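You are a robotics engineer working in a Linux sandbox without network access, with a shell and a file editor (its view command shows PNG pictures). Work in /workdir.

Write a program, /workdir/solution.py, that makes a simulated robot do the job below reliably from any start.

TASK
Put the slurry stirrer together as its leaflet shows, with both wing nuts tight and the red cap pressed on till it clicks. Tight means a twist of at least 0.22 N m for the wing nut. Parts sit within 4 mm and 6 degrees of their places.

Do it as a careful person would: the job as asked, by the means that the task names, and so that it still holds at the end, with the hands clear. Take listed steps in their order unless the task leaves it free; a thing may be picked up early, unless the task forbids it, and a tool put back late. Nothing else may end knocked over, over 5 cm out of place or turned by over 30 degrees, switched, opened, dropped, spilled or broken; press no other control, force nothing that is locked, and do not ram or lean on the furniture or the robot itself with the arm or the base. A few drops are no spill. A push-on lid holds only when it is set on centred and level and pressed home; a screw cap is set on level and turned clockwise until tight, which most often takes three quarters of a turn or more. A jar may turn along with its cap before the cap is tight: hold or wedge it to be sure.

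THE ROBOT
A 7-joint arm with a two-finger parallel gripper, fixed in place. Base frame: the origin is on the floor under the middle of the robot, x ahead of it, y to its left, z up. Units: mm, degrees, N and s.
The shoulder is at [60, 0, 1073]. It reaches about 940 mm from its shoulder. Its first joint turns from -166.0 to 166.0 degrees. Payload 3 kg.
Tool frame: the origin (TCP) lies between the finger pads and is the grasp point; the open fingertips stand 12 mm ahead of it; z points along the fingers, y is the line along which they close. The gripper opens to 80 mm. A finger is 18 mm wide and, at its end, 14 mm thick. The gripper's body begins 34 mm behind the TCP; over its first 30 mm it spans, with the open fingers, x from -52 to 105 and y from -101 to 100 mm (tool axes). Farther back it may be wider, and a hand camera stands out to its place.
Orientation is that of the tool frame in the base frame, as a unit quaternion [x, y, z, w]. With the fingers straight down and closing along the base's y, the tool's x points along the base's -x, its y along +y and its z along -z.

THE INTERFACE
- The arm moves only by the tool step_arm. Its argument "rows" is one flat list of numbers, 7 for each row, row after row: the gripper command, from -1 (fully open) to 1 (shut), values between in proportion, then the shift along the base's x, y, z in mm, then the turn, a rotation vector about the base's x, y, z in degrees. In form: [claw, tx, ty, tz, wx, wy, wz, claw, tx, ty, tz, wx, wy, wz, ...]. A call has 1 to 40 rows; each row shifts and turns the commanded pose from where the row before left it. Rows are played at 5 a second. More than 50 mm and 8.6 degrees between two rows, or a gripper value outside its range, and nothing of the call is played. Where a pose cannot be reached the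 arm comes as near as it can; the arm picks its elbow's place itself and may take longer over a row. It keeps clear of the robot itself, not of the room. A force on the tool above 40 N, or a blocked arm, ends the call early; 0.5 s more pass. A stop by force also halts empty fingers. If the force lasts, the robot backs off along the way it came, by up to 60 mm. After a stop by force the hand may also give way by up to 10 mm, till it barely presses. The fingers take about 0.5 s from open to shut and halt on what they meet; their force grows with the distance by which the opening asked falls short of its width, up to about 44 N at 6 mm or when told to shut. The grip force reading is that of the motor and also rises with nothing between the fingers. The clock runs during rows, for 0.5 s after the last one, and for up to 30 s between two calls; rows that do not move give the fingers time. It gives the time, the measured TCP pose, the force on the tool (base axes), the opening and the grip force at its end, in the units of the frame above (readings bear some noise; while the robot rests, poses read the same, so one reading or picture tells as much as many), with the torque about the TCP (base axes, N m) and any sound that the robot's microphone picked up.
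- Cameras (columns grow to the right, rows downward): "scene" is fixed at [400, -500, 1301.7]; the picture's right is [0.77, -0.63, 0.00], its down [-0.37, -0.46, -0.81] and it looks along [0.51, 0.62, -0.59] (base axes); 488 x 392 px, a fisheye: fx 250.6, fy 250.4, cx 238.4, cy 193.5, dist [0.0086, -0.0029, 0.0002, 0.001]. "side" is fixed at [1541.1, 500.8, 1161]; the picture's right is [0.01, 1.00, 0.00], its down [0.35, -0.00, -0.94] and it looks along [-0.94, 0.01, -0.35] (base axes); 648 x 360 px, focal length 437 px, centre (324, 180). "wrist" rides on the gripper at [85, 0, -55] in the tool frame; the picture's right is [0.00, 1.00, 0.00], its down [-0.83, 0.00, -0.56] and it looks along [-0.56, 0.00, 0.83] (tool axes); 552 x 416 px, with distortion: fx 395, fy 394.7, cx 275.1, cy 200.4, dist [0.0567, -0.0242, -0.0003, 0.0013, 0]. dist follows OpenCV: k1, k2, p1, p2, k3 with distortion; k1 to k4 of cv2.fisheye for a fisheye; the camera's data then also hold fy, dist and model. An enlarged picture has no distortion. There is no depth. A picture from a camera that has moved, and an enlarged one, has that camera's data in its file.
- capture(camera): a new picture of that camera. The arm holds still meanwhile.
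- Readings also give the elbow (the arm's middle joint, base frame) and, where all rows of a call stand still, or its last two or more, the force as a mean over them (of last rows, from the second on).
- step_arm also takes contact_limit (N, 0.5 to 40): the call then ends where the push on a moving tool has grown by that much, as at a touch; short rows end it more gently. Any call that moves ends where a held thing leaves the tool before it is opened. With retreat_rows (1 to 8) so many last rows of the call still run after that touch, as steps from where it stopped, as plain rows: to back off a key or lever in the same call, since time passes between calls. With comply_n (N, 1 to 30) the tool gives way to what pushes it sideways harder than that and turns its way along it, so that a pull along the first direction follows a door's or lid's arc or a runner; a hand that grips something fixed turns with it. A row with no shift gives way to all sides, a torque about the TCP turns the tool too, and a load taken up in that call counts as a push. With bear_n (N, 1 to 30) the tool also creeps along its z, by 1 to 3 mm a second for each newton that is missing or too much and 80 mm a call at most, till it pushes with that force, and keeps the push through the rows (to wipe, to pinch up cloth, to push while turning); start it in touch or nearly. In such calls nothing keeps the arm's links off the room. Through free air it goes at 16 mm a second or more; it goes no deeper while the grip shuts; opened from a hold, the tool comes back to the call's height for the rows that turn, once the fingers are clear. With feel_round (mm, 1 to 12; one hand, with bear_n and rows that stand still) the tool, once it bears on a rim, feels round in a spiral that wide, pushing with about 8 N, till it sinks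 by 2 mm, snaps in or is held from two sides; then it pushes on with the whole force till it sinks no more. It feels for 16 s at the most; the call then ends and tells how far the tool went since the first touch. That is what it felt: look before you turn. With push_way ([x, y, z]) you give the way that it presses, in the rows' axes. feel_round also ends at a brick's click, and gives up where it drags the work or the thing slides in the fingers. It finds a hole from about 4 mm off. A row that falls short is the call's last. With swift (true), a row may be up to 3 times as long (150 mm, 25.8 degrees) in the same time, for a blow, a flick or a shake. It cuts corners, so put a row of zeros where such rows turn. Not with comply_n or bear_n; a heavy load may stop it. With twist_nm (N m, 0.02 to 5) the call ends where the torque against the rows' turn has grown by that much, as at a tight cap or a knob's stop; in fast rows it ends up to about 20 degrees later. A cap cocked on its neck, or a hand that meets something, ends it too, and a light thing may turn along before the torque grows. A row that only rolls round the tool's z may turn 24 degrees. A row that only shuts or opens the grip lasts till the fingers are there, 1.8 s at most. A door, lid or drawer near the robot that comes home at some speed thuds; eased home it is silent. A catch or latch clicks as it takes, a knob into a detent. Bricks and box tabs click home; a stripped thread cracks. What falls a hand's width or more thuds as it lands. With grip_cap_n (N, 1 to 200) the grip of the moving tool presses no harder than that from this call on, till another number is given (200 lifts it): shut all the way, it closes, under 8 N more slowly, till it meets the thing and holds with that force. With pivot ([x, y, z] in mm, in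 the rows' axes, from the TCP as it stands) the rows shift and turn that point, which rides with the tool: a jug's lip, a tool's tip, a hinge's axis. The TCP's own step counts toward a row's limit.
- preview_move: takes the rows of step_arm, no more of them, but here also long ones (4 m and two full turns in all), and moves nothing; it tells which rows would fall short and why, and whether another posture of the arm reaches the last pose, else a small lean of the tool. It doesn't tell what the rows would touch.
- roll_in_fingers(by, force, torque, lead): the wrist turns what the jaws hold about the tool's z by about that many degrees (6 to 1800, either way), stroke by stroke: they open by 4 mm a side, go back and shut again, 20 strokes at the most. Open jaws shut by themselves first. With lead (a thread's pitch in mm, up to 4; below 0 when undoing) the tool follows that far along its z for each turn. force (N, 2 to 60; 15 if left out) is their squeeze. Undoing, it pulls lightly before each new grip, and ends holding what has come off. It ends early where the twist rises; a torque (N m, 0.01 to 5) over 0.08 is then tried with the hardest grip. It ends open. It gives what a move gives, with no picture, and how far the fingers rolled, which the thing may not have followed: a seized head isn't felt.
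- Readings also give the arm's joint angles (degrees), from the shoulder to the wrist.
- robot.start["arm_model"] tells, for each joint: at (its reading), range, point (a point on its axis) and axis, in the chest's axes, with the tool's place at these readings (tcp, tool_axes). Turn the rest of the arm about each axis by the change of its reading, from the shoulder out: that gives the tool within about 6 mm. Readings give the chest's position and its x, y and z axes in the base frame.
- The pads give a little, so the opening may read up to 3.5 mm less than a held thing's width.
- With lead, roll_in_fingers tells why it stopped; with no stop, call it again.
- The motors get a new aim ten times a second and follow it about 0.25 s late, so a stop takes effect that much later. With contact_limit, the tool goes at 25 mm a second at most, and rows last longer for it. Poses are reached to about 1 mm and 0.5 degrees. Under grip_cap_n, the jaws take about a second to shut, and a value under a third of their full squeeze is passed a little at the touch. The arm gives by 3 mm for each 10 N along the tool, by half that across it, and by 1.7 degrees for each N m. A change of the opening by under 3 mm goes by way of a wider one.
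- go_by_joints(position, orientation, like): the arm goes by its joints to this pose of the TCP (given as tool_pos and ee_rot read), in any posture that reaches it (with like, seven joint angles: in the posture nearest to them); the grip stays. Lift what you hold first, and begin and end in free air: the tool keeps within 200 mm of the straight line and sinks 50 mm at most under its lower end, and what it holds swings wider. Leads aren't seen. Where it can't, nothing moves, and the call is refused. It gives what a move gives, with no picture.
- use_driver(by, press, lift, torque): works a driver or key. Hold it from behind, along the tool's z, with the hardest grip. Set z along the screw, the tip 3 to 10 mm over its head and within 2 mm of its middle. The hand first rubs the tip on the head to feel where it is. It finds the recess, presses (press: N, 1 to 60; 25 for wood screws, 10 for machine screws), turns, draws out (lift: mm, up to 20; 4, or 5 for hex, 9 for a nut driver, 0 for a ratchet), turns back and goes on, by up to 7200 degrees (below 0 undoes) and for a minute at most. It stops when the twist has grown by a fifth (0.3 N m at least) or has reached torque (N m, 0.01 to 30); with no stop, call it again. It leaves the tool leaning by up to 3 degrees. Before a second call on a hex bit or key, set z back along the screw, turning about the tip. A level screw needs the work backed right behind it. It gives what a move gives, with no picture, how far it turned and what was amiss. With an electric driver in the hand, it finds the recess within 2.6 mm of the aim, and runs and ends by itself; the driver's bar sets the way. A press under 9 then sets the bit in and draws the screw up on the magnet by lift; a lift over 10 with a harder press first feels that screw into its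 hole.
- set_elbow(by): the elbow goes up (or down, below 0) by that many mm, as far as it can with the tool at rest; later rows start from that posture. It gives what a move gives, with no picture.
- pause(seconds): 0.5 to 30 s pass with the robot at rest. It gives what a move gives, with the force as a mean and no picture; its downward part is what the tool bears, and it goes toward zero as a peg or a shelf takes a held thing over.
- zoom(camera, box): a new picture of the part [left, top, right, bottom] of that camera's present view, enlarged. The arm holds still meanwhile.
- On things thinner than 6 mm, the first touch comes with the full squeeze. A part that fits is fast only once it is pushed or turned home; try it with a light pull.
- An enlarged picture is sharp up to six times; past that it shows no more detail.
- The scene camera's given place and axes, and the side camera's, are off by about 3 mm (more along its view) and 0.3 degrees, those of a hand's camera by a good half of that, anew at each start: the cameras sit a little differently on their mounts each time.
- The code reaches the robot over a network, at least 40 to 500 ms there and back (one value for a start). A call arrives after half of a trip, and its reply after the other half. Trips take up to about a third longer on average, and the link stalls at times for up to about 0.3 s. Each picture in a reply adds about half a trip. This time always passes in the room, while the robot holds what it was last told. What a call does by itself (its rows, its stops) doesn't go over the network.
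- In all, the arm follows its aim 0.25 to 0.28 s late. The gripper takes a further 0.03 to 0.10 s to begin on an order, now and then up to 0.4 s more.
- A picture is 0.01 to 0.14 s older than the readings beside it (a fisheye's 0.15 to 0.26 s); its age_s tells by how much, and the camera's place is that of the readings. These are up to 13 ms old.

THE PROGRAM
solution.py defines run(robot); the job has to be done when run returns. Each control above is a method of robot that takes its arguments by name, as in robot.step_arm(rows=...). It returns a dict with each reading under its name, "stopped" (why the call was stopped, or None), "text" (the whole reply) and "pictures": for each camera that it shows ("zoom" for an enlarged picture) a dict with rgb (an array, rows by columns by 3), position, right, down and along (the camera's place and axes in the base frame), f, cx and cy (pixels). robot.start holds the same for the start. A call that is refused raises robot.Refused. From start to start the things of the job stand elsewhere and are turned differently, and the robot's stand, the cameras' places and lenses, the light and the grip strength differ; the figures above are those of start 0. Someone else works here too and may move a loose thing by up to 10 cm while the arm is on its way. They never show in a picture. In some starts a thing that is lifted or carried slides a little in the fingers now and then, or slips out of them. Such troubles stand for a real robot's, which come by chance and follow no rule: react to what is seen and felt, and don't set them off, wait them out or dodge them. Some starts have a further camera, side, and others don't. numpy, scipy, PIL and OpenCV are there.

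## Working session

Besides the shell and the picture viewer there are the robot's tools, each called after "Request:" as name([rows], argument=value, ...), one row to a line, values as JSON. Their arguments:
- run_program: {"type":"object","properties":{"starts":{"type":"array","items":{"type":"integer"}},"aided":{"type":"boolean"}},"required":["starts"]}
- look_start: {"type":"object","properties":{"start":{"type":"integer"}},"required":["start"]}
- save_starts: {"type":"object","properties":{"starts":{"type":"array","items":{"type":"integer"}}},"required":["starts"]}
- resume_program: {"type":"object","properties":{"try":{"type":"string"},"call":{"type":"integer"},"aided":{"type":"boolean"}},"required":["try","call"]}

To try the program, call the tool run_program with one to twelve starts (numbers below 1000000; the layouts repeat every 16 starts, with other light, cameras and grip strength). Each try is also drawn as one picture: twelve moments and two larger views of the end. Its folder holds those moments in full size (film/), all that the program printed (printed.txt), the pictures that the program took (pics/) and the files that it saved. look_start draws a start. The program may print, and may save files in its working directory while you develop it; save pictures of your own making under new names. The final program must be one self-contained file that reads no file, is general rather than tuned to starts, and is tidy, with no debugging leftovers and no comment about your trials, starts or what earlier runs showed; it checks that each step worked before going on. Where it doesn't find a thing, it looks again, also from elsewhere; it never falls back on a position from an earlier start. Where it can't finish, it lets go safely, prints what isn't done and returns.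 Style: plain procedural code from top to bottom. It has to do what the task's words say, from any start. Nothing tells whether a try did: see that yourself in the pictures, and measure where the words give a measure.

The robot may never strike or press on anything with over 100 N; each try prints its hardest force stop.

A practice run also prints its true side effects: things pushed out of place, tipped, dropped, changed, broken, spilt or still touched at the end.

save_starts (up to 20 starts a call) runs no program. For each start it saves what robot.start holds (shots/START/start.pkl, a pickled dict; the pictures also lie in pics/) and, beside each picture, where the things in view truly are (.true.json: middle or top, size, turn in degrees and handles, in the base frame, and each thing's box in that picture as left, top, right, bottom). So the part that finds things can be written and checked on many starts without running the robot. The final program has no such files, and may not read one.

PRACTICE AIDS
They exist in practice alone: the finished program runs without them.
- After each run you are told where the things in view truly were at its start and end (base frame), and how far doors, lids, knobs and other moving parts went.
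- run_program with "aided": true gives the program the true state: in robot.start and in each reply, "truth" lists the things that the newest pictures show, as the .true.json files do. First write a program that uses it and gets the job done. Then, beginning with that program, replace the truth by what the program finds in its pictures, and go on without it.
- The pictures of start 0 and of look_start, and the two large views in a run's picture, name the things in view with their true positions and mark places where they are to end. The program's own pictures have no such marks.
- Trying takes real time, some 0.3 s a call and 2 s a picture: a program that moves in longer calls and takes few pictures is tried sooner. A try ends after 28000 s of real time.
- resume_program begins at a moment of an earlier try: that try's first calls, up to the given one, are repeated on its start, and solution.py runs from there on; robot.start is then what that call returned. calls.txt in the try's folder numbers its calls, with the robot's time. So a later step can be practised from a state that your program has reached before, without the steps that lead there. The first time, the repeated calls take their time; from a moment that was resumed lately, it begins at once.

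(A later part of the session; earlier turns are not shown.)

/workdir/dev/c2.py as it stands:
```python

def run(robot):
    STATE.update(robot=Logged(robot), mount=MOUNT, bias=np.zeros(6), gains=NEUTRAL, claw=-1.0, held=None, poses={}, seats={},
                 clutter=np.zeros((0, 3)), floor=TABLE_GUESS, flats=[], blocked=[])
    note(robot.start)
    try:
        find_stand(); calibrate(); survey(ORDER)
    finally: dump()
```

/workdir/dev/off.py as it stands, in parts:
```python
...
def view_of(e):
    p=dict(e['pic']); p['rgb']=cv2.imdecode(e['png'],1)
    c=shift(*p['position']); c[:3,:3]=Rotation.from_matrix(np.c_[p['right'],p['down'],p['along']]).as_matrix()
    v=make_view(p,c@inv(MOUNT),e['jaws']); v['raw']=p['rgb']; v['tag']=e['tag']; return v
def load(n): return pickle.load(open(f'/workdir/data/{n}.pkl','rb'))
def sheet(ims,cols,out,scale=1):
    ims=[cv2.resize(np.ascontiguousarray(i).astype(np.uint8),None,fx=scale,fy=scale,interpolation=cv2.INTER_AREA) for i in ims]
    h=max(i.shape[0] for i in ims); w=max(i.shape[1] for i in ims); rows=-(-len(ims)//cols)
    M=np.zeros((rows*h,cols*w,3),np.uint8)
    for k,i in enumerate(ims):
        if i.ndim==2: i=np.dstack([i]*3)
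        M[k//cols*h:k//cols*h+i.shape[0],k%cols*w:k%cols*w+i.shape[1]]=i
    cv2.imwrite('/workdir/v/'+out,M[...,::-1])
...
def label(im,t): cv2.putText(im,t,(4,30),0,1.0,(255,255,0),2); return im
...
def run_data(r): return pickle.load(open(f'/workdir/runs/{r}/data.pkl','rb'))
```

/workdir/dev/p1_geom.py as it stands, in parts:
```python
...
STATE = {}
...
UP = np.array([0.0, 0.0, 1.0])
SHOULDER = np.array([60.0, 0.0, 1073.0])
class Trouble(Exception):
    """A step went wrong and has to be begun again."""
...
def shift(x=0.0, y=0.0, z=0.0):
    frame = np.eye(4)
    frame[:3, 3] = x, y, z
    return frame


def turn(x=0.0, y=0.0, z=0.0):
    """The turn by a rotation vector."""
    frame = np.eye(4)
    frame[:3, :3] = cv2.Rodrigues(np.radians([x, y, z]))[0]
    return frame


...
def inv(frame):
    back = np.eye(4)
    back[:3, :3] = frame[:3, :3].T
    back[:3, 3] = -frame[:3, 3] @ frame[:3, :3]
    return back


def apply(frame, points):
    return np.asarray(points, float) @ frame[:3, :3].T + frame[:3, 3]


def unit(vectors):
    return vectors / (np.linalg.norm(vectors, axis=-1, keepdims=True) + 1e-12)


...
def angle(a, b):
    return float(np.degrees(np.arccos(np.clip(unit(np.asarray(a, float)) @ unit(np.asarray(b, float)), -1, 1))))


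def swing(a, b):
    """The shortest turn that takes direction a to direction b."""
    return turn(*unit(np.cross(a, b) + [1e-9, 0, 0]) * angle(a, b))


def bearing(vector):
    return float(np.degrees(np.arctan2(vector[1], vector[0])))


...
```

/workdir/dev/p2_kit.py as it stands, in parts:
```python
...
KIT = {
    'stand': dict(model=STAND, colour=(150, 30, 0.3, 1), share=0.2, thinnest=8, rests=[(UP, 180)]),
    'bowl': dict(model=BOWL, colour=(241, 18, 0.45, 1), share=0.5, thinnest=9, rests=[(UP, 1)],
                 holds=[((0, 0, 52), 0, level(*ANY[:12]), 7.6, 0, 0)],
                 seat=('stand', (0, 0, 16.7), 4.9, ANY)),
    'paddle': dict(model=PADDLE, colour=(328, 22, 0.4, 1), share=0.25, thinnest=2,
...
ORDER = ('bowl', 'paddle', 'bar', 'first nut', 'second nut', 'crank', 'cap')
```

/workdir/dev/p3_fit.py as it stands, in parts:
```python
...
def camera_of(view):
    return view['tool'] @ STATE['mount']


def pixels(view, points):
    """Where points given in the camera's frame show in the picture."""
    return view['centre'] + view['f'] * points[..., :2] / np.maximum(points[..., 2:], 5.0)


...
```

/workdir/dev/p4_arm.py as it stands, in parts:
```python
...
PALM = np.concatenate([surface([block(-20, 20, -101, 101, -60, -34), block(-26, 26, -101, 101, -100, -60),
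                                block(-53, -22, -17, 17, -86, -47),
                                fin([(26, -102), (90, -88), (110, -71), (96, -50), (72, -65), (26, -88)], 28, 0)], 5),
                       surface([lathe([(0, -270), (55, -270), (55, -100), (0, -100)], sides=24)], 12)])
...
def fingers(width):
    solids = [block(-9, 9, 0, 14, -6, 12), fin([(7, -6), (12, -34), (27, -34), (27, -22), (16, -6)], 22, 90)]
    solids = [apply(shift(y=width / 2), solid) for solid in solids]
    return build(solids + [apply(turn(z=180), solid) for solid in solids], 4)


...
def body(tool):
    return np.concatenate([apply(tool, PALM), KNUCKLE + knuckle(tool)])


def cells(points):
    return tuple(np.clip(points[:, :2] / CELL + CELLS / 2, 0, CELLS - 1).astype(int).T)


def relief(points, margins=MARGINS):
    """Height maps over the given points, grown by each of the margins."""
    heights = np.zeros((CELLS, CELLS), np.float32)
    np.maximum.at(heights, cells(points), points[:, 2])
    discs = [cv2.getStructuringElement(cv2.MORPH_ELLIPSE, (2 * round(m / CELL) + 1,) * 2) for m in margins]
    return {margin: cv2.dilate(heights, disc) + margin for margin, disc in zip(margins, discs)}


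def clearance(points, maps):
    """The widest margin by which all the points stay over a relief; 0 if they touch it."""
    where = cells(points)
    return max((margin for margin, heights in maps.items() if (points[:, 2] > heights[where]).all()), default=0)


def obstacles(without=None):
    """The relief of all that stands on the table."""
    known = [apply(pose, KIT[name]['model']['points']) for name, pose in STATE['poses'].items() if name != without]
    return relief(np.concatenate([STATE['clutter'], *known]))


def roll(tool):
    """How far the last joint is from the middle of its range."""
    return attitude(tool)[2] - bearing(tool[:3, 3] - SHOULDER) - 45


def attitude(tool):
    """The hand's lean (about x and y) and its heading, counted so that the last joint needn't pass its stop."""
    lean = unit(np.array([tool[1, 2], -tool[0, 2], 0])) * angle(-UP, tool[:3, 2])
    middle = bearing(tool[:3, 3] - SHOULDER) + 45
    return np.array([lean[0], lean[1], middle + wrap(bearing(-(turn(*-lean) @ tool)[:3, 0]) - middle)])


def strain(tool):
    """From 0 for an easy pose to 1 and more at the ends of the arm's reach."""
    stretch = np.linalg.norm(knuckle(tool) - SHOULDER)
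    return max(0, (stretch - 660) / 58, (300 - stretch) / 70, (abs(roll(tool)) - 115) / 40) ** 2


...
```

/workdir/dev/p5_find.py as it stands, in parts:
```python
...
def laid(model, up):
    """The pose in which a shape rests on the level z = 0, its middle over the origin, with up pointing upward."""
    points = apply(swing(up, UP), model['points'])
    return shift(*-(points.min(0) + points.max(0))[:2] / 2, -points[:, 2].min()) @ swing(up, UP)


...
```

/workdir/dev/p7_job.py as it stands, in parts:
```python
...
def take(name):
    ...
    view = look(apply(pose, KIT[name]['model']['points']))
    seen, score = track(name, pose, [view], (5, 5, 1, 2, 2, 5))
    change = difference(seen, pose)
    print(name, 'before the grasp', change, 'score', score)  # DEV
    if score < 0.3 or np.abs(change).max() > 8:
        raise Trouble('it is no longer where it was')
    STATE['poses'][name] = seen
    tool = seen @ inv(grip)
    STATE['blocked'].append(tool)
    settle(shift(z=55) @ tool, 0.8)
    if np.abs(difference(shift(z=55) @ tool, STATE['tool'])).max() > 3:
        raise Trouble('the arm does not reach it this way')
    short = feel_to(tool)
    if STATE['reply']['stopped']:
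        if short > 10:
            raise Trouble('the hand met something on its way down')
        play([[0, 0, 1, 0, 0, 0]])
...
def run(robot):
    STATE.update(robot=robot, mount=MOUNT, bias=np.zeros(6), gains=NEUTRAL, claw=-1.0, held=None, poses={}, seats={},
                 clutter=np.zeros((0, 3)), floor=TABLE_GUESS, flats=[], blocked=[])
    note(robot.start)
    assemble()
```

```bash
cd /workdir; cat > dev/p6_plan.py <<'E'


# ---------------------------------------------------------------- choosing holds and places

SPARE = 14


def burden(tool, width, maps):
    """What speaks against a pose of the hand with its jaws that far open: infinite if it cannot be had."""
    hand = body(tool)
    if strain(tool) > 0.97 or hand[:, 2].min() < STATE['floor'] + 3:
        return np.inf
    room, finger_room = clearance(hand, maps), clearance(apply(tool, fingers(round(width))['points']), maps)
    if not room or not finger_room:
        return np.inf
    return 120 / room + 30 / finger_room + 30 * strain(tool)


def holds(name, maps):
    """The ways to take a part as it lies, the best first: (cost, the part's pose in the hand, width)."""
    pose = STATE['poses'][name]
    points = apply(pose, KIT[name]['model']['points'])
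    own, found = relief(points, (2,)), []
    for point, ahead, lines, width, askew, cost in KIT[name]['holds']:
        tips = fingers(round(width + SPARE))['points']
        for line, side, lean in itertools.product(lines, (1, -1), np.arange(-180, 180, 7.5)):
            square = pose @ shift(*point) @ swing([0, 1, 0], side * line) @ turn(y=lean)
            if square[2, 2] > -0.6:
                continue
            slope = np.degrees(np.arcsin(square[2, 1]))
            for ease in {0} | ({min(askew, abs(slope)) * share for share in (0.5, 1)} if abs(slope) > 6 else {0}):
                axis = square[:3, :3].T @ unit(np.cross(UP, square[:3, 1]))
                tool = square @ turn(*axis * ease * np.sign(slope)) @ shift(z=-ahead)
                lift = max(0, points[:, 2].min() + 1.5 - apply(tool, tips)[:, 2].min())
                tool = shift(z=lift) @ tool
                if lift < 8 and clearance(apply(tool, np.concatenate([tips, PALM])), own):
                    again = sum(angle(tool[:3, 0], old[:3, 0]) + angle(tool[:3, 2], old[:3, 2]) < 25
                                for old in STATE['failed'])
                    total = cost + burden(tool, width + SPARE, maps) + 0.3 * angle(tool[:3, 2], -UP) + 0.3 * ease
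                    found.append((total + lift + 40 * again, inv(tool) @ pose, width))
    return sorted((hold for hold in found if hold[0] < np.inf), key=lambda hold: hold[0])


def seat_of(name, heading=0, base=None):
    """The pose in which a part is to be let go; base is the pose of the part that it goes on."""
    under, tip, depth, _ = KIT[name]['seat']
    base = STATE['poses'][under] if base is None else base
    return shift(*(apply(base, tip) - depth * UP)) @ turn(z=bearing(base[:3, 0]) + heading)


def best_seat(name, grip, width, maps):
    """The cost of putting a part on with this grip, and the best heading for it."""
    lean = angle(grip[:3, 2], -UP)
    options = [(np.inf, 0)]
    if lean < (9 if 'nut' in name else 26):
        for heading in KIT[name]['seat'][3]:
            tool = seat_of(name, heading) @ inv(grip)
            if 'nut' not in name or 80 < roll(tool) <= 110:
                options.append((burden(tool, width + SPARE, maps) + 0.3 * lean + 0.01 * abs(roll(tool)), heading))
    return min(options)


def best_rest(name, grip, width, maps):
    """The cost of setting a part down with this grip, and the best pose for it.

    It is to end upright, or else on its side if it lay upside down, or else as it lay but with room round it.
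    """
    model, tips, lay = KIT[name]['model'], fingers(round(width + SPARE))['points'], STATE['lay']
    axis = unit(inv(grip)[:3, 1] * [1, 1, 0])
    tilts = (0, 10, -10, 20, -20, 26, -26) + ((80, -80, 95, -95) if angle(lay, UP) > 125 else ())
    best = (np.inf, None)
    for up in [turn(*axis * tilt)[2, :3] for tilt in tilts] + [lay]:
        pose = laid(model, up)
        tool = pose @ inv(grip)
        if tool[2, 2] > -0.59 or apply(tool, tips)[:, 2].min() < -0.5:
            continue
        for flat, heading in itertools.product(STATE['flats'], range(0, 360, 30)):
            goal = shift(*flat) @ turn(z=heading) @ pose
            cost = angle(up, UP) + 0.3 * angle(tool[:3, 2], -UP)
            if angle(up, UP) > 45:
                cost += 0.3 * angle(goal[:2, 2], (SHOULDER - flat)[:2])
            room = cost < best[0] and clearance(apply(goal, model['points'][::9]), maps)
            if room:
                cost += 400 / room + burden(goal @ inv(grip), width + SPARE, maps)
                best = min(best, (cost, goal), key=lambda option: option[0])
    return best


def choose_hold(name):
    """A hold with which a part can be put on, or else be set down somewhere better: its pose in the hand, width."""
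    pose, maps, options = STATE['poses'][name], obstacles(without=name), []
    STATE['lay'] = pose[2, :3]
    for cost, grip, width in holds(name, maps):
        onward, heading = best_seat(name, grip, width, maps)
        goal = seat_of(name, heading)
        if onward == np.inf and sum(option[0] < cost + 60 for option in options) < 4:
            onward, goal = best_rest(name, grip, width, maps)
            onward += 30
        if onward < np.inf:
            options.append((cost + onward, grip, width, goal))
        if sum(option[0] < cost + 8 for option in options) > 8:
            break
    for total, grip, width, goal in sorted(options, key=lambda option: option[0])[:15]:
        if in_reach(pose @ inv(grip)) and in_reach(goal @ inv(grip)):
            print(name, 'hold', width, inv(grip)[:3, 3].round(), 'cost', total, 'of', len(options), 'pick', attitude(pose @ inv(grip)).round(), 'place', attitude(goal @ inv(grip)).round(), 'at', apply(inv(STATE['poses']['stand']), goal[:3, 3]).round(), 'tilt', round(angle(goal[:3, 2], UP)))  # DEV
            STATE['goal'] = goal  # DEV
            return grip, width
    raise Trouble('there is no room to take hold of it')
E
cat > dev/t_plan.py <<'E'
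exec(open('/workdir/dev/off.py').read())
in_reach=lambda g: True
NOM={'bowl':shift(z=11.8),'paddle':shift(z=15.5),'bar':shift(z=97),'first nut':shift(-102,0,111),'second nut':shift(102,0,111),'crank':shift(z=114),'cap':shift(z=129.5)}
_p=print
def print(*a): _p('   ',*[('%.0f'%x if isinstance(x,float) else x) for x in a],end='')
def setup(n):
    st=pickle.load(open(f'/workdir/data/s/{n}.pkl','rb'))['state']; STATE.update(st); STATE['failed']=[]
    P=STATE['poses']
    if n==3: P['bar']=P['stand']@shift(0,-150)@turn(z=2)
    STATE['flats']=[P[k][:3,3] for k in('bowl','paddle','bar') if angle(P[k][:3,2],UP)<6]
    return P,P['stand']
if __name__=='__main__':
  for n in map(int,sys.argv[1:]):
    P,S=setup(n); _p('==',n)
    for name in ORDER:
        for k in range(3):
            t=time.time()
            try: choose_hold(name)
            except Trouble as e: _p('    ',name,'TROUBLE',e); break
            _p(' %.1fs'%(time.time()-t))
            g=STATE['goal']
            if g[2,3]>S[2,3]+30 or name in('bowl','paddle') and np.linalg.norm(g[:2,3]-S[:2,3])<9: break
            P[name]=g if angle(g[:3,2],UP)>45 else shift(*g[:2,3],S[2,3])@swing(g[:3,2],UP)@shift(*-g[:3,3])@g
        P[name]=S@NOM[name]
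E
sed -i "s/'blocked'/'failed'/g; s/blocked=\[\]/failed=[]/" dev/p7_job.py dev/c2.py
(python3 dev/t_plan.py 0 1 2 3 4 5 6 > /tmp/o1 & python3 dev/t_plan.py 7 8 9 10 11 12 13 14 > /tmp/o2; wait; cat /tmp/o1 /tmp/o2 | grep -v "^    cap\|^    bowl hold 8 .* cost 1" | sed 's/\. / /g; s/\.\]/]/g; s/  */ /g')
```

```text
== 0
 bowl hold 8 [-0 -0 52] cost 31 of 13 pick [15 0 90] place [ 14 4 105] at [ 0 -0 12] tilt 0 0.6s
 paddle hold 12 [-1 1 94] cost 21 of 19 pick [ 2 -15 5] place [15 -0 90] at [ 0 -0 15] tilt 0 0.7s
 bar hold 38 [-92 0 16] cost 61 of 12 pick [ 10 12 137] place [ 11 11 135] at [ 0 -0 97] tilt 0 0.4s
 first nut hold 18 [-3 -1 16] cost 101 of 3 pick [ 19 12 123] place [ 6 -22 15] at [ 0 -150 -1] tilt 0 0.8s
 first nut hold 18 [-1 0 15] cost 39 of 16 pick [ -0 -8 180] place [ 4 -7 210] at [-102 -0 118] tilt 0 0.8s
 second nut hold 42 [-0 -0 21] cost 88 of 1 pick [-0 -0 90] place [ -0 -0 180] at [102 -0 118] tilt 0 0.5s
== 7
 bowl hold 8 [ 0 0 52] cost 22 of 11 pick [ -5 -5 135] place [-7 -0 90] at [-0 -0 12] tilt 0 0.6s
 paddle hold 12 [ 0 -0 94] cost 7 of 9 pick [ 0 0 181] place [ 0 0 90] at [-0 -0 15] tilt 0 0.7s
 bar hold 38 [91 -0 15] cost 49 of 13 pick [ -5 -6 137] place [ -5 -5 135] at [-0 -0 97] tilt 0 0.5s
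 first nut hold 42 [-0 -0 21] cost 15 of 15 pick [ 1 0 76] place [ -0 -0 195] at [-102 -0 118] tilt 0 0.7s
 second nut hold 42 [ 0 -0 21] cost 9 of 14 pick [ 0 0 105] place [ -0 0 165] at [102 -0 118] tilt 0 0.7s
 crank hold 22 [ 0 -0 14] cost 40 of 21 pick [ 0 1 74] place [ 0 -0 -45] at [ -0 -0 114] tilt 0 0.6s
== 8
 bowl hold 8 [-0 -0 52] cost 35 of 13 pick [13 -7 61] place [13 -7 60] at [-0 0 12] tilt 0 0.6s
 paddle hold 12 [ 0 -0 94] cost 8 of 9 pick [ 0 0 109] place [ 0 0 45] at [-0 0 15] tilt 0 0.7s
 bar hold 38 [-70 -0 14] cost 38 of 14 pick [-1 -1 70] place [-0 0 90] at [-0 0 97] tilt 0 0.4s
 first nut hold 42 [ 0 -0 21] cost 15 of 13 pick [ 0 0 94] place [ -0 0 180] at [-102 0 118] tilt 0 0.6s
 second nut hold 18 [-3 -0 17] cost 81 of 4 pick [30 -2 86] place [ 0 -30 -0] at [ -29 -166 -0] tilt 0 0.7s
 second nut hold 18 [ 0 -0 15] cost 23 of 14 pick [ 0 0 -0] place [ -0 0 165] at [102 0 118] tilt 0 0.5s
 crank hold 22 [ 0 0 14] cost 26 of 21 pick [-1 -1 49] place [-0 0 90] at [ -0 0 114] tilt 0 0.6s
== 9
 bowl hold 8 [-0 -0 52] cost 36 of 10 pick [ 7 -2 75] place [ 7 -0 90] at [-0 -0 12] tilt 0 0.5s
 paddle hold 12 [-0 0 94] cost 16 of 17 pick [ 1 -8 185] place [ -2 -7 165] at [-0 -0 15] tilt 0 0.7s
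 bar hold 38 [ 0 -0 14] cost 36 of 36 pick [ -1 1 152] place [ -0 0 135] at [-0 -0 97] tilt 0 0.5s
 first nut hold 42 [ 0 -1 21] cost 128 of 2 pick [ 19 8 114] place [ -0 23 180] at [ -31 -200 -0] tilt 0 0.7s
 first nut hold 42 [-0 -0 21] cost 17 of 13 pick [ 0 -0 0] place [ -0 -0 195] at [-102 -0 118] tilt 0 0.5s
 second nut hold 23 [-1 7 11] cost 240 of 2 pick [ 25 7 107] place [ 17 19 138] at [ -34 -186 9] tilt 90 0.4s
 second nut hold 42 [-2 7 20] cost 116 of 43 pick [ 34 -30 228] place [ 33 11 108] at [ -30 -200 1] tilt 10 1.5s
 second nut hold 42 [-0 -0 21] cost 15 of 13 pick [-0 0 90] place [ -0 -0 180] at [102 -0 118] tilt 0 0.6s
 crank hold 22 [-0 0 14] cost 29 of 12 pick [ -0 0 -11] place [ -0 0 135] at [ -0 -0 114] tilt 0 0.6s
== 10
 bowl hold 8 [ 0 0 52] cost 22 of 17 pick [15 0 90] place [ 14 4 105] at [ 0 -0 12] tilt 0 0.7s
 paddle hold 12 [-0 0 94] cost 17 of 22 pick [ 2 -7 193] place [ -7 -2 105] at [ 0 -0 15] tilt 0 0.8s
 bar hold 38 [92 -0 16] cost 61 of 11 pick [ 10 13 136] place [ 10 11 135] at [ 0 -0 97] tilt 0 0.5s
 first nut hold 42 [ 2 7 20] cost 106 of 53 pick [ 34 -16 244] place [ 7 -32 11] at [ -2 -152 1] tilt 20 1.7s
 first nut hold 42 [-0 -0 21] cost 18 of 15 pick [ 0 0 30] place [ -0 -0 195] at [-102 -0 118] tilt 0 0.7s
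 second nut hold 42 [ 0 -0 21] cost 21 of 13 pick [ -0 -0 132] place [ -0 0 180] at [102 -0 118] tilt 0 0.7s
 crank hold 22 [-0 0 14] cost 29 of 13 pick [ -1 1 151] place [ -0 0 135] at [ 0 -0 114] tilt 0 0.6s
== 11
 bowl hold 8 [-0 -0 52] cost 36 of 10 pick [ 0 0 105] place [ 0 0 90] at [-0 0 12] tilt 0 0.6s
 paddle hold 12 [-0 0 94] cost 16 of 19 pick [ 2 -7 197] place [ -7 -2 105] at [-0 0 15] tilt 0 0.7s
 bar hold 38 [36 -0 15] cost 32 of 22 pick [ 6 5 118] place [ 5 5 135] at [-0 0 97] tilt 0 0.4s
 first nut hold 42 [-0 -0 21] cost 22 of 13 pick [-0 -0 73] place [ -0 -0 195] at [-102 0 118] tilt 0 0.7s
 second nut hold 42 [-0 -0 21] cost 11 of 10 pick [-0 1 24] place [ -0 -0 180] at [102 0 118] tilt 0 0.5s
 crank hold 19 [55 -0 36] cost 58 of 28 pick [ 7 8 -34] place [ -0 -0 150] at [ -0 0 114] tilt 0 0.7s
== 12
 bowl hold 8 [-0 0 52] cost 22 of 12 pick [15 -0 90] place [ 14 4 105] at [-0 0 12] tilt 0 0.6s
 paddle hold 12 [ 0 -0 94] cost 10 of 9 pick [ 0 -0 200] place [ 0 0 90] at [-0 0 15] tilt 0 0.7s
 bar hold 38 [36 1 14] cost 37 of 49 pick [ 12 -2 138] place [ -2 12 134] at [-0 0 97] tilt 0 0.5s
 first nut hold 42 [ 0 -0 21] cost 13 of 11 pick [ 0 0 128] place [ -0 0 195] at [-102 0 118] tilt 0 0.6s
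 second nut hold 42 [ 0 -0 21] cost 26 of 13 pick [ 8 -1 88] place [ 0 7 180] at [102 0 118] tilt 0 0.7s
 crank hold 22 [ 1 0 15] cost 43 of 17 pick [ 5 -6 37] place [ 5 5 135] at [ -0 0 114] tilt 0 0.7s
== 13
 bowl hold 8 [ 0 -0 52] cost 34 of 15 pick [ -0 8 180] place [ 8 0 90] at [ 0 0 12] tilt 0 0.7s
 paddle hold 12 [ 0 -0 94] cost 12 of 17 pick [-5 7 15] place [ -0 0 135] at [ 0 0 15] tilt 0 0.7s
 bar hold 38 [90 -0 14] cost 73 of 5 pick [ 1 -1 137] place [ -0 0 135] at [ 0 0 97] tilt 0 0.5s
 first nut hold 42 [-0 -0 21] cost 17 of 12 pick [ 0 -0 58] place [ -0 -0 195] at [-102 0 118] tilt 0 0.5s
 second nut hold 42 [ 0 -0 21] cost 33 of 16 pick [ -6 5 228] place [ 0 7 180] at [102 0 118] tilt 0 0.9s
 crank hold 22 [-0 0 14] cost 29 of 17 pick [ -1 1 125] place [ -0 0 135] at [ 0 0 114] tilt 0 0.6s
== 14
 bowl hold 8 [-0 0 52] cost 29 of 12 pick [ 7 2 104] place [ 7 0 90] at [ 0 0 12] tilt 0 0.6s
 paddle hold 12 [-1 1 94] cost 43 of 9 pick [ 1 -14 202] place [-22 -6 105] at [ 0 0 15] tilt 0 1.6s
 bar hold 38 [-90 -0 14] cost 51 of 6 pick [ 1 -2 115] place [ -0 0 135] at [ 0 0 97] tilt 0 0.4s
 first nut hold 42 [ 0 -0 21] cost 13 of 12 pick [ 0 -0 213] place [ -0 0 195] at [-102 0 118] tilt 0 0.6s
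 second nut hold 42 [-0 -0 21] cost 15 of 14 pick [ 0 0 54] place [ -0 -0 180] at [102 0 118] tilt 0 0.8s
 crank hold 19 [55 1 36] cost 85 of 11 pick [ 10 11 -43] place [-13 7 60] at [ 0 0 114] tilt 0 0.9sTraceback (most recent call last):
  File "/workdir/dev/t_plan.py", line 18, in <module>
    try: choose_hold(name)
         ~~~~~~~~~~~^^^^^^
  File "p6_plan", line 91, in choose_hold
KeyError: 'crank'
```

```bash
cd /workdir; cat runs/014_start0/out.txt | cut -c1-150; python3 dev/t_exam.py 'crank' 014_start0;  python3 dev/t_plan.py 1 2 3 4 5 6 | grep -v "^    cap\|^    bowl hold 8 .* cost 1" | sed 's/\. / /g; s/\.\]/]/g; s/  */ /g'
```

```text
   12 stand score 0.55 colour 0.91
   12 find stand [588.7  624.45 760.  ] True
   35 calibrated [ 1.8  -0.56  3.84  0.02  0.02 -0.15  0.8   0.39 -5.31  0.09 -0.2   0.09] 0.49
   74 bowl score 0.54 colour 0.89
   74 find bowl [343.13 775.79 769.08] True
   83 paddle score 0.64 colour 0.54
   83 find paddle [684.42 500.31 769.08] True
   91 find bar [149.89 819.55 769.08] False
   98 bar score 0.68 colour 0.85
   98 find bar [385.06 505.3  769.08] True
   98 find crank [562.59 882.36 769.08] False
  104 find crank [-107.54  730.82  769.08] False
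  106 find crank [-66.48 720.85 769.08] False
  106 find crank [824.54 743.45 769.08] False
  111 find crank [174.25 450.66 769.08] False
  117 cap score 0.48 colour 0.87
  117 find cap [370.1  379.39 769.08] True
  126 first nut score 0.67 colour 0.49
  126 find first nut [154.85 718.33 769.08] True
  131 find second nut [144.19 770.03 769.08] False
  137 second nut score 0.57 colour 0.56
  137 find second nut [111.26 654.66 769.08] True
  165 find crank [1166.4   776.92  769.08] False
  165 find crank [705.11 777.49 769.08] False
  178 crank score 0.31 colour 0.67
  178 find crank [748.89 309.07 769.08] False
  178 find crank [585.85 896.29 769.08] False
  178 find crank [798.15 978.14 769.08] False
  213 find crank [752.49 408.8  769.08] False
  213 find crank [785.15 971.22 769.08] False
  220 find crank [-216.92  859.98  769.08] False
  220 find crank [697.16 790.16 769.08] False
  224 find crank [-178.51  674.47  769.08] False
  224 gains [0.99 1.   0.99]
  224 RESULT stand | stirrer stand [-0.42  0.48  0.08] tilt 0/0
  224 RESULT bowl | small stirrer bowl [-0.49  0.66 -0.22] tilt 0/0
  224 RESULT paddle | stirrer paddle [0.04 0.54 0.42] tilt 0/0
  224 RESULT bar | bridge bar [-0.27  0.67 -1.35] tilt 1/0
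  224 RESULT cap | shaft cap [ 0.1   0.23 -0.32] tilt 1/0
  224 RESULT first nut | wing nut [-0.24  0.4  -0.16] tilt 0/0
  224 RESULT second nut | wing nut [ 0.24  1.02 -1.07] tilt 1/0
== 1
 bowl hold 8 [ 0 0 52] cost 23 of 13 pick [-7 2 75] place [-7 4 60] at [ 0 -0 12] tilt 0 0.7s
 paddle hold 12 [ 0 -0 94] cost 10 of 12 pick [ 0 -0 141] place [ 0 -0 45] at [ 0 -0 15] tilt 0 0.8s
 bar hold 38 [91 -0 15] cost 49 of 9 pick [-7 -5 92] place [-7 -0 90] at [ 0 -0 97] tilt 0 0.4s
 first nut TROUBLE there is no room to take hold of it
 second nut hold 42 [ 0 -0 21] cost 11 of 10 pick [ 0 1 164] place [ -0 0 150] at [102 -0 118] tilt 0 0.5s
 crank hold 22 [-0 0 14] cost 30 of 29 pick [ 0 0 80] place [-0 0 90] at [ 0 -0 114] tilt 0 0.6s
== 2
 bowl hold 8 [ 0 0 52] cost 36 of 11 pick [ -0 0 180] place [ -0 0 105] at [-0 0 12] tilt 0 0.6s
 paddle hold 12 [-0 -0 94] cost 10 of 9 pick [-0 0 20] place [-0 0 90] at [-0 0 15] tilt 0 0.8s
 bar hold 38 [91 0 15] cost 54 of 7 pick [ -6 -5 137] place [ -5 -5 135] at [-0 0 97] tilt 0 0.4s
 first nut hold 18 [-0 -0 15] cost 26 of 13 pick [ -0 0 163] place [ -0 -0 195] at [-102 0 118] tilt 0 0.6s
 second nut hold 42 [-0 -0 21] cost 15 of 17 pick [-0 -0 67] place [ -0 -0 180] at [102 0 118] tilt 0 1.4s
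 crank hold 22 [ 2 -1 17] cost 66 of 25 pick [ -5 -13 102] place [ 11 11 -45] at [ -0 0 114] tilt 0 0.7s
== 3
 bowl hold 8 [ 0 0 52] cost 23 of 12 pick [ 0 -0 30] place [ 0 0 15] at [ 0 0 12] tilt 0 0.6s
 paddle hold 12 [-0 -0 94] cost 7 of 9 pick [ -0 0 -37] place [0 0 0] at [ 0 0 15] tilt 0 0.7s
 bar hold 38 [92 0 16] cost 60 of 7 pick [ 11 -10 47] place [ 11 -10 45] at [ 0 0 97] tilt 0 0.5s
 first nut hold 18 [-2 0 15] cost 99 of 5 pick [12 -9 50] place [-14 -4 -75] at [ -0 -150 0] tilt 0 1.0s
 first nut hold 18 [ 0 -0 15] cost 26 of 11 pick [ 0 -0 -60] place [ -0 0 105] at [-102 0 118] tilt 0 0.5s
 second nut hold 18 [-0 0 16] cost 40 of 15 pick [-16 -11 137] place [-0 0 90] at [102 0 118] tilt 0 0.8s
 crank hold 19 [55 -0 36] cost 51 of 31 pick [ 0 -0 -11] place [ 0 -0 30] at [ 0 0 114] tilt 0 0.7s
== 4
 bowl hold 8 [-0 0 52] cost 41 of 12 pick [ 0 -7 -0] place [ 7 -0 90] at [-0 0 12] tilt 0 0.6s
 paddle hold 12 [-1 0 94] cost 38 of 17 pick [ 9 -10 224] place [-16 -16 135] at [-0 0 15] tilt 0 1.4s
 bar hold 38 [72 -0 16] cost 106 of 6 pick [-10 -12 137] place [-11 -11 135] at [-0 0 97] tilt 0 0.5s
 first nut hold 18 [ 0 -0 15] cost 27 of 15 pick [ -1 -1 103] place [ -0 -0 195] at [-102 0 118] tilt 0 0.5s
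 second nut hold 18 [ 0 -0 15] cost 29 of 10 pick [ 0 -0 139] place [ -0 0 180] at [102 0 118] tilt 0 0.8s
 crank hold 22 [-0 0 14] cost 30 of 15 pick [ 8 -8 -7] place [ -0 0 135] at [ -0 0 114] tilt 0 0.6s
== 5
 bowl TROUBLE there is no room to take hold of it
 paddle hold 12 [ 0 -0 94] cost 11 of 9 pick [ 0 0 158] place [ 0 0 90] at [ 0 -0 15] tilt 0 0.7s
 bar TROUBLE there is no room to take hold of it
 first nut hold 42 [ 0 -0 21] cost 39 of 9 pick [ -0 0 125] place [ -0 0 195] at [-102 -0 118] tilt 0 0.9s
 second nut hold 18 [-0 -0 15] cost 69 of 9 pick [ -1 -1 129] place [ -0 -0 180] at [102 -0 118] tilt 0 0.9s
 crank hold 22 [-0 0 14] cost 38 of 20 pick [ 0 0 -40] place [ -0 0 135] at [ 0 -0 114] tilt 0 0.6s
== 6
 bowl hold 8 [ 0 -0 52] cost 36 of 14 pick [15 -1 88] place [ 14 4 105] at [ 0 -0 12] tilt 0 0.6s
 paddle hold 12 [ 0 -0 94] cost 7 of 9 pick [ 0 0 87] place [ 0 0 90] at [ 0 -0 15] tilt 0 0.8s
 bar hold 38 [91 0 14] cost 54 of 11 pick [ -5 -5 137] place [ -5 -5 135] at [ 0 -0 97] tilt 0 0.5s
 first nut hold 42 [ 0 -0 21] cost 13 of 20 pick [ 0 0 127] place [ -0 0 210] at [-102 -0 118] tilt 0 1.1s
 second nut hold 42 [ 0 -0 21] cost 16 of 14 pick [ 0 -0 217] place [ -0 0 195] at [102 -0 118] tilt 0 0.8s
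 crank hold 22 [ 1 0 14] cost 43 of 20 pick [ 4 -7 33] place [ 5 5 135] at [ 0 -0 114] tilt 0 0.9sTraceback (most recent call last):
  File "/workdir/dev/t_exam.py", line 6, in <module>
    d=run_data(r); L={e['n']:e for e in d['log']}; last=0; print('==',r)
                      ~^^^^^
KeyError: 'n'
```

```bash
cd /workdir; cat > dev/t_hold.py <<'E'
__name__='x'
exec(open('/workdir/dev/t_plan.py').read())
n=int(sys.argv[1]); name=sys.argv[2]; P,S=setup(n)
for k in ORDER[:ORDER.index(name)]: P[k]=S@NOM[k]
_p((inv(S)@P[name]).round(2))
maps=obstacles(without=name); STATE['lay']=P[name][2,:3]
real=burden
def burden(tool,width,maps): return 0
H=holds(name,maps); burden=real
rows=[]
for cost,grip,width in H:
    t=P[name]@inv(grip); b=body(t); h=maps[2][cells(b)]; k=np.argmax(h-b[:,2]); f=apply(t,fingers(round(width+SPARE))['points'])
    pen=(h-b[:,2])[k]; fp=(maps[2][cells(f)]-f[:,2]).max()
    rows.append((max(pen,fp,STATE['floor']+3-b[:,2].min(),(strain(t)-0.97)*30),'c%.0f w%.0f'%(cost,width),inv(grip)[:3,3].round(),'att',attitude(t).round(),'pen %.0f at'%pen,apply(inv(t),b[k]).round(),apply(inv(S),b[k]).round(),'fing %.0f low %.0f strain %.2f'%(fp,b[:,2].min()-STATE['floor'],strain(t)),'seat %.0f'%best_seat(name,grip,width,maps)[0]))
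for r in sorted(rows,key=lambda r:r[0])[:int(sys.argv[3])]: _p('%.0f'%r[0],*r[1:])
C=apply(inv(S),STATE['clutter']); im=np.zeros((500,900,3),np.uint8)
for q in C[np.argsort(C[:,2])]:
    cv2.circle(im,(int(450+q[0]),int(200-q[1])),1,tuple(int(c) for c in cv2.applyColorMap(np.uint8([[np.clip(q[2]*1.7,0,255)]]),cv2.COLORMAP_JET)[0,0]),-1)
for k,p in P.items():
    for q in apply(inv(S)@p,KIT[k]['model']['points'][::7]): cv2.circle(im,(int(450+q[0]),int(200-q[1])),0,(255,255,255),-1)
cv2.line(im,(450-345,0),(450-345,500),(255,0,255),1)
cv2.imwrite(f'/workdir/v/cl{n}.png',im)
E
python3 dev/t_hold.py 5 bowl 6; python3 dev/t_hold.py 5 bar 6; python3 dev/t_hold.py 1 "first nut" 8;  python3 dev/t_hold.py 4 bar 4; python3 -c "
import cv2,numpy as np
cv2.imwrite('v/a.png',np.vstack([np.hstack([cv2.imread(f'v/cl{n}.png') for n in r]) for r in ((1,5),(4,4))])[:1000])"
```

```text
[[   0.71   -0.71    0.   -222.34]
 [   0.71    0.71    0.      5.16]
 [  -0.     -0.      1.     -0.45]
 [   0.      0.      0.      1.  ]]
11 c7 w8 [ 0.  0. 52.] att [  6. -22. 195.] pen 7 at [ 13.  72. -34.] [-160.  -31.   88.] fing -11 low 75 strain 1.35 seat 17
11 c7 w8 [ 0.  0. 52.] att [  6. -22.  15.] pen 7 at [-13. -72. -34.] [-160.  -31.   88.] fing -11 low 61 strain 1.35 seat 18
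12 c7 w8 [-0.  0. 52.] att [ 22.  -6. 255.] pen 12 at [ 10.  48. -34.] [-179.   27.   87.] fing 4 low 75 strain 0.36 seat 17
12 c7 w8 [ 0.  0. 52.] att [22. -6. 75.] pen 12 at [-10. -48. -34.] [-179.   27.   87.] fing 4 low 61 strain 0.36 seat 18
12 c4 w8 [-0. -0. 52.] att [ 14.  -4. 255.] pen 12 at [  7.  53. -34.] [-175.   30.   86.] fing 4 low 79 strain 0.86 seat 12
12 c4 w8 [ 0.  0. 52.] att [14. -4. 75.] pen 12 at [ -7. -53. -34.] [-175.   30.   86.] fing 4 low 75 strain 0.86 seat 13
[[  -1.      0.04    0.01   -0.17]
 [  -0.04   -1.     -0.01 -150.24]
 [   0.01   -0.01    1.     -1.32]
 [   0.      0.      0.      1.  ]]
13 c30 w38 [-73.  -0.  16.] att [ 21.  22. -43.] pen -6 at [ -4. -19. -34.] [  95. -167.   42.] fing 13 low 28 strain 0.51 seat inf
13 c30 w38 [-73.  -0.  16.] att [ 21.  22. 137.] pen -6 at [  4.  19. -34.] [  95. -166.   42.] fing 13 low 9 strain 0.00 seat inf
14 c33 w38 [-74.  -0.  17.] att [ 26.  27. -43.] pen -7 at [  7. -14. -34.] [  90. -162.   45.] fing 14 low 19 strain 0.51 seat inf
14 c33 w38 [-74.  -0.  16.] att [ 26.  27. 137.] pen -7 at [ -7.  14. -34.] [  90. -162.   45.] fing 14 low -5 strain 0.00 seat inf
16 c36 w38 [-75.  -0.  16.] att [ 31.  33. -43.] pen -7 at [  7. -19. -34.] [  95. -167.   43.] fing 16 low 9 strain 0.50 seat inf
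18 c38 w38 [-76.  -0.  16.] att [ 36.  38. -43.] pen -8 at [-20.  71. -34.] [112. -75.  20.] fing 18 low -0 strain 0.50 seat inf
[[  -0.1     0.02   -0.99 -316.85]
 [  -0.95   -0.3     0.09 -111.41]
 [  -0.29    0.96    0.05   -1.45]
 [   0.      0.      0.      1.  ]]
87 c35 w42 [-2.  6. 15.] att [-42.   4.  84.] pen 72 at [-53.   7. -66.] [-415. -108.   20.] fing 87 low 6 strain 1.17 seat inf
88 c30 w42 [-2.  6. 14.] att [-27.   3.  84.] pen 61 at [-19. -72. -34.] [-355.  -36.   28.] fing 88 low 24 strain 0.04 seat inf
88 c30 w42 [-2.  6. 14.] att [-27.   3. 264.] pen 88 at [ 96. -14. -50.] [-440. -112.    7.] fing 88 low 7 strain 1.67 seat inf
88 c37 w42 [-2.  6. 15.] att [-49.   5.  84.] pen 86 at [-53.   7. -66.] [-417. -108.    9.] fing 88 low -4 strain 2.31 seat inf
89 c33 w42 [-2.  6. 14.] att [-34.   4.  84.] pen 63 at [-20. -91. -34.] [-357.  -16.   23.] fing 89 low 15 strain 0.40 seat inf
90 c37 w42 [-2.  6. 12.] att [48. -5. 84.] pen 11 at [-10. -82. -34.] [-301.  -31.   36.] fing 90 low -32 strain 0.00 seat inf
90 c37 w42 [-2.  6. 12.] att [ 48.  -5. 264.] pen 11 at [ 10.  82. -34.] [-301.  -31.   36.] fing 90 low -2 strain 1.68 seat inf
91 c35 w42 [-2.  7. 12.] att [40. -4. 84.] pen 10 at [ -7. -82. -34.] [-303.  -31.   37.] fing 91 low -18 strain 0.00 seat inf
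[[  -1.      0.03   -0.      0.45]
 [  -0.03   -1.     -0.02 -149.36]
 [  -0.     -0.02    1.     -0.66]
 [   0.      0.      0.      1.  ]]
-7 c24 w38 [72. -0. 16.] att [-10. -12. 137.] pen -7 at [-10.  24. -34.] [ -90. -177.   44.] fing -755 low 41 strain 0.00 seat 16
-6 c24 w38 [72. -0. 16.] att [-10. -12. -44.] pen -7 at [ 10. -24. -34.] [ -90. -177.   44.] fing -755 low 38 strain 0.76 seat 16
-1 c27 w38 [73. -0. 16.] att [-15. -17. -44.] pen -1 at [ 12. -24. -34.] [ -96. -177.   42.] fing -755 low 24 strain 0.77 seat 19
-1 c27 w38 [73. -0. 16.] att [-15. -17. 136.] pen -1 at [-12.  24. -34.] [ -96. -177.   42.] fing -755 low 37 strain 0.00 seat 18
```

View /workdir/v/a.png

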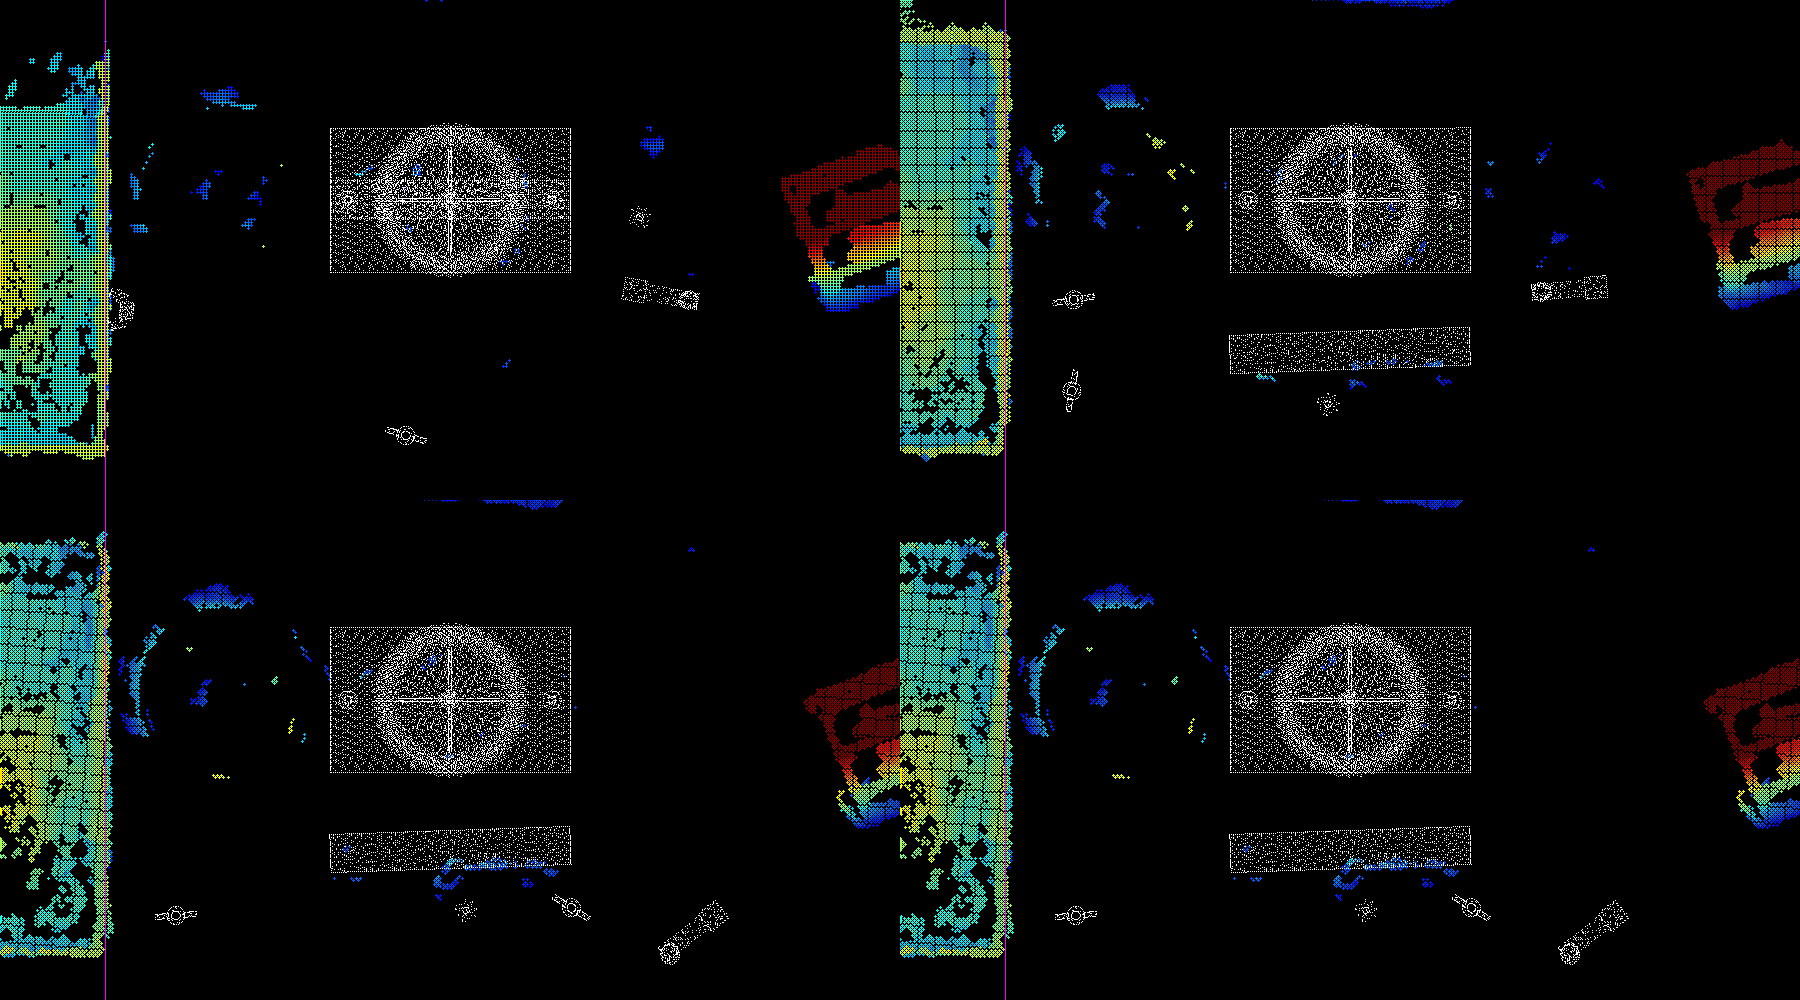

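```bash
cd /workdir; cat > /tmp/a.py <<'E'
exec(open('/workdir/dev/off.py').read())
ims=[]
d=run_data('016_start17'); S=d['state']['poses']['stand']; nut=d['state']['poses']['first nut']
for e in d['log']:
    v=view_of(e); STATE['mount']=d['state']['mount']
    u=pixels(v,apply(inv(camera_of(v)),apply(nut,[0,0,12])))
    if e['tag'][0] in('examine','overview') and (u>20).all() and (u<v['size']-20).all():
        z=apply(inv(camera_of(v)),apply(nut,[0,0,12]))[2]; h=int(70*v['f']/z)
        im=v['raw'].copy()
        for x,zz,c in((-345,86,(255,0,255)),(-345,-9,(0,255,255)),(-310,0,(0,255,0))):
            for y in range(-200,0,5):
                q=pixels(v,apply(inv(camera_of(v))@S,[x,y,zz])); 
                if (q>0).all() and (q<v['size']-1).all(): im[int(q[1]+.5),int(q[0]+.5)]=c
        im=cv2.getRectSubPix(im,(2*h,2*h),tuple(map(float,u))); im=cv2.resize(im,(560,560),interpolation=cv2.INTER_CUBIC)
        ims.append(label(im,'%d %s'%(e['n'],apply(inv(S),camera_of(v)[:3,3]).round())))
print(len(ims)); sheet(ims[::max(1,len(ims)//6)][:5]+ims[-1:],3,'a.png')
E
python3 /tmp/a.py
```

```text
10
```

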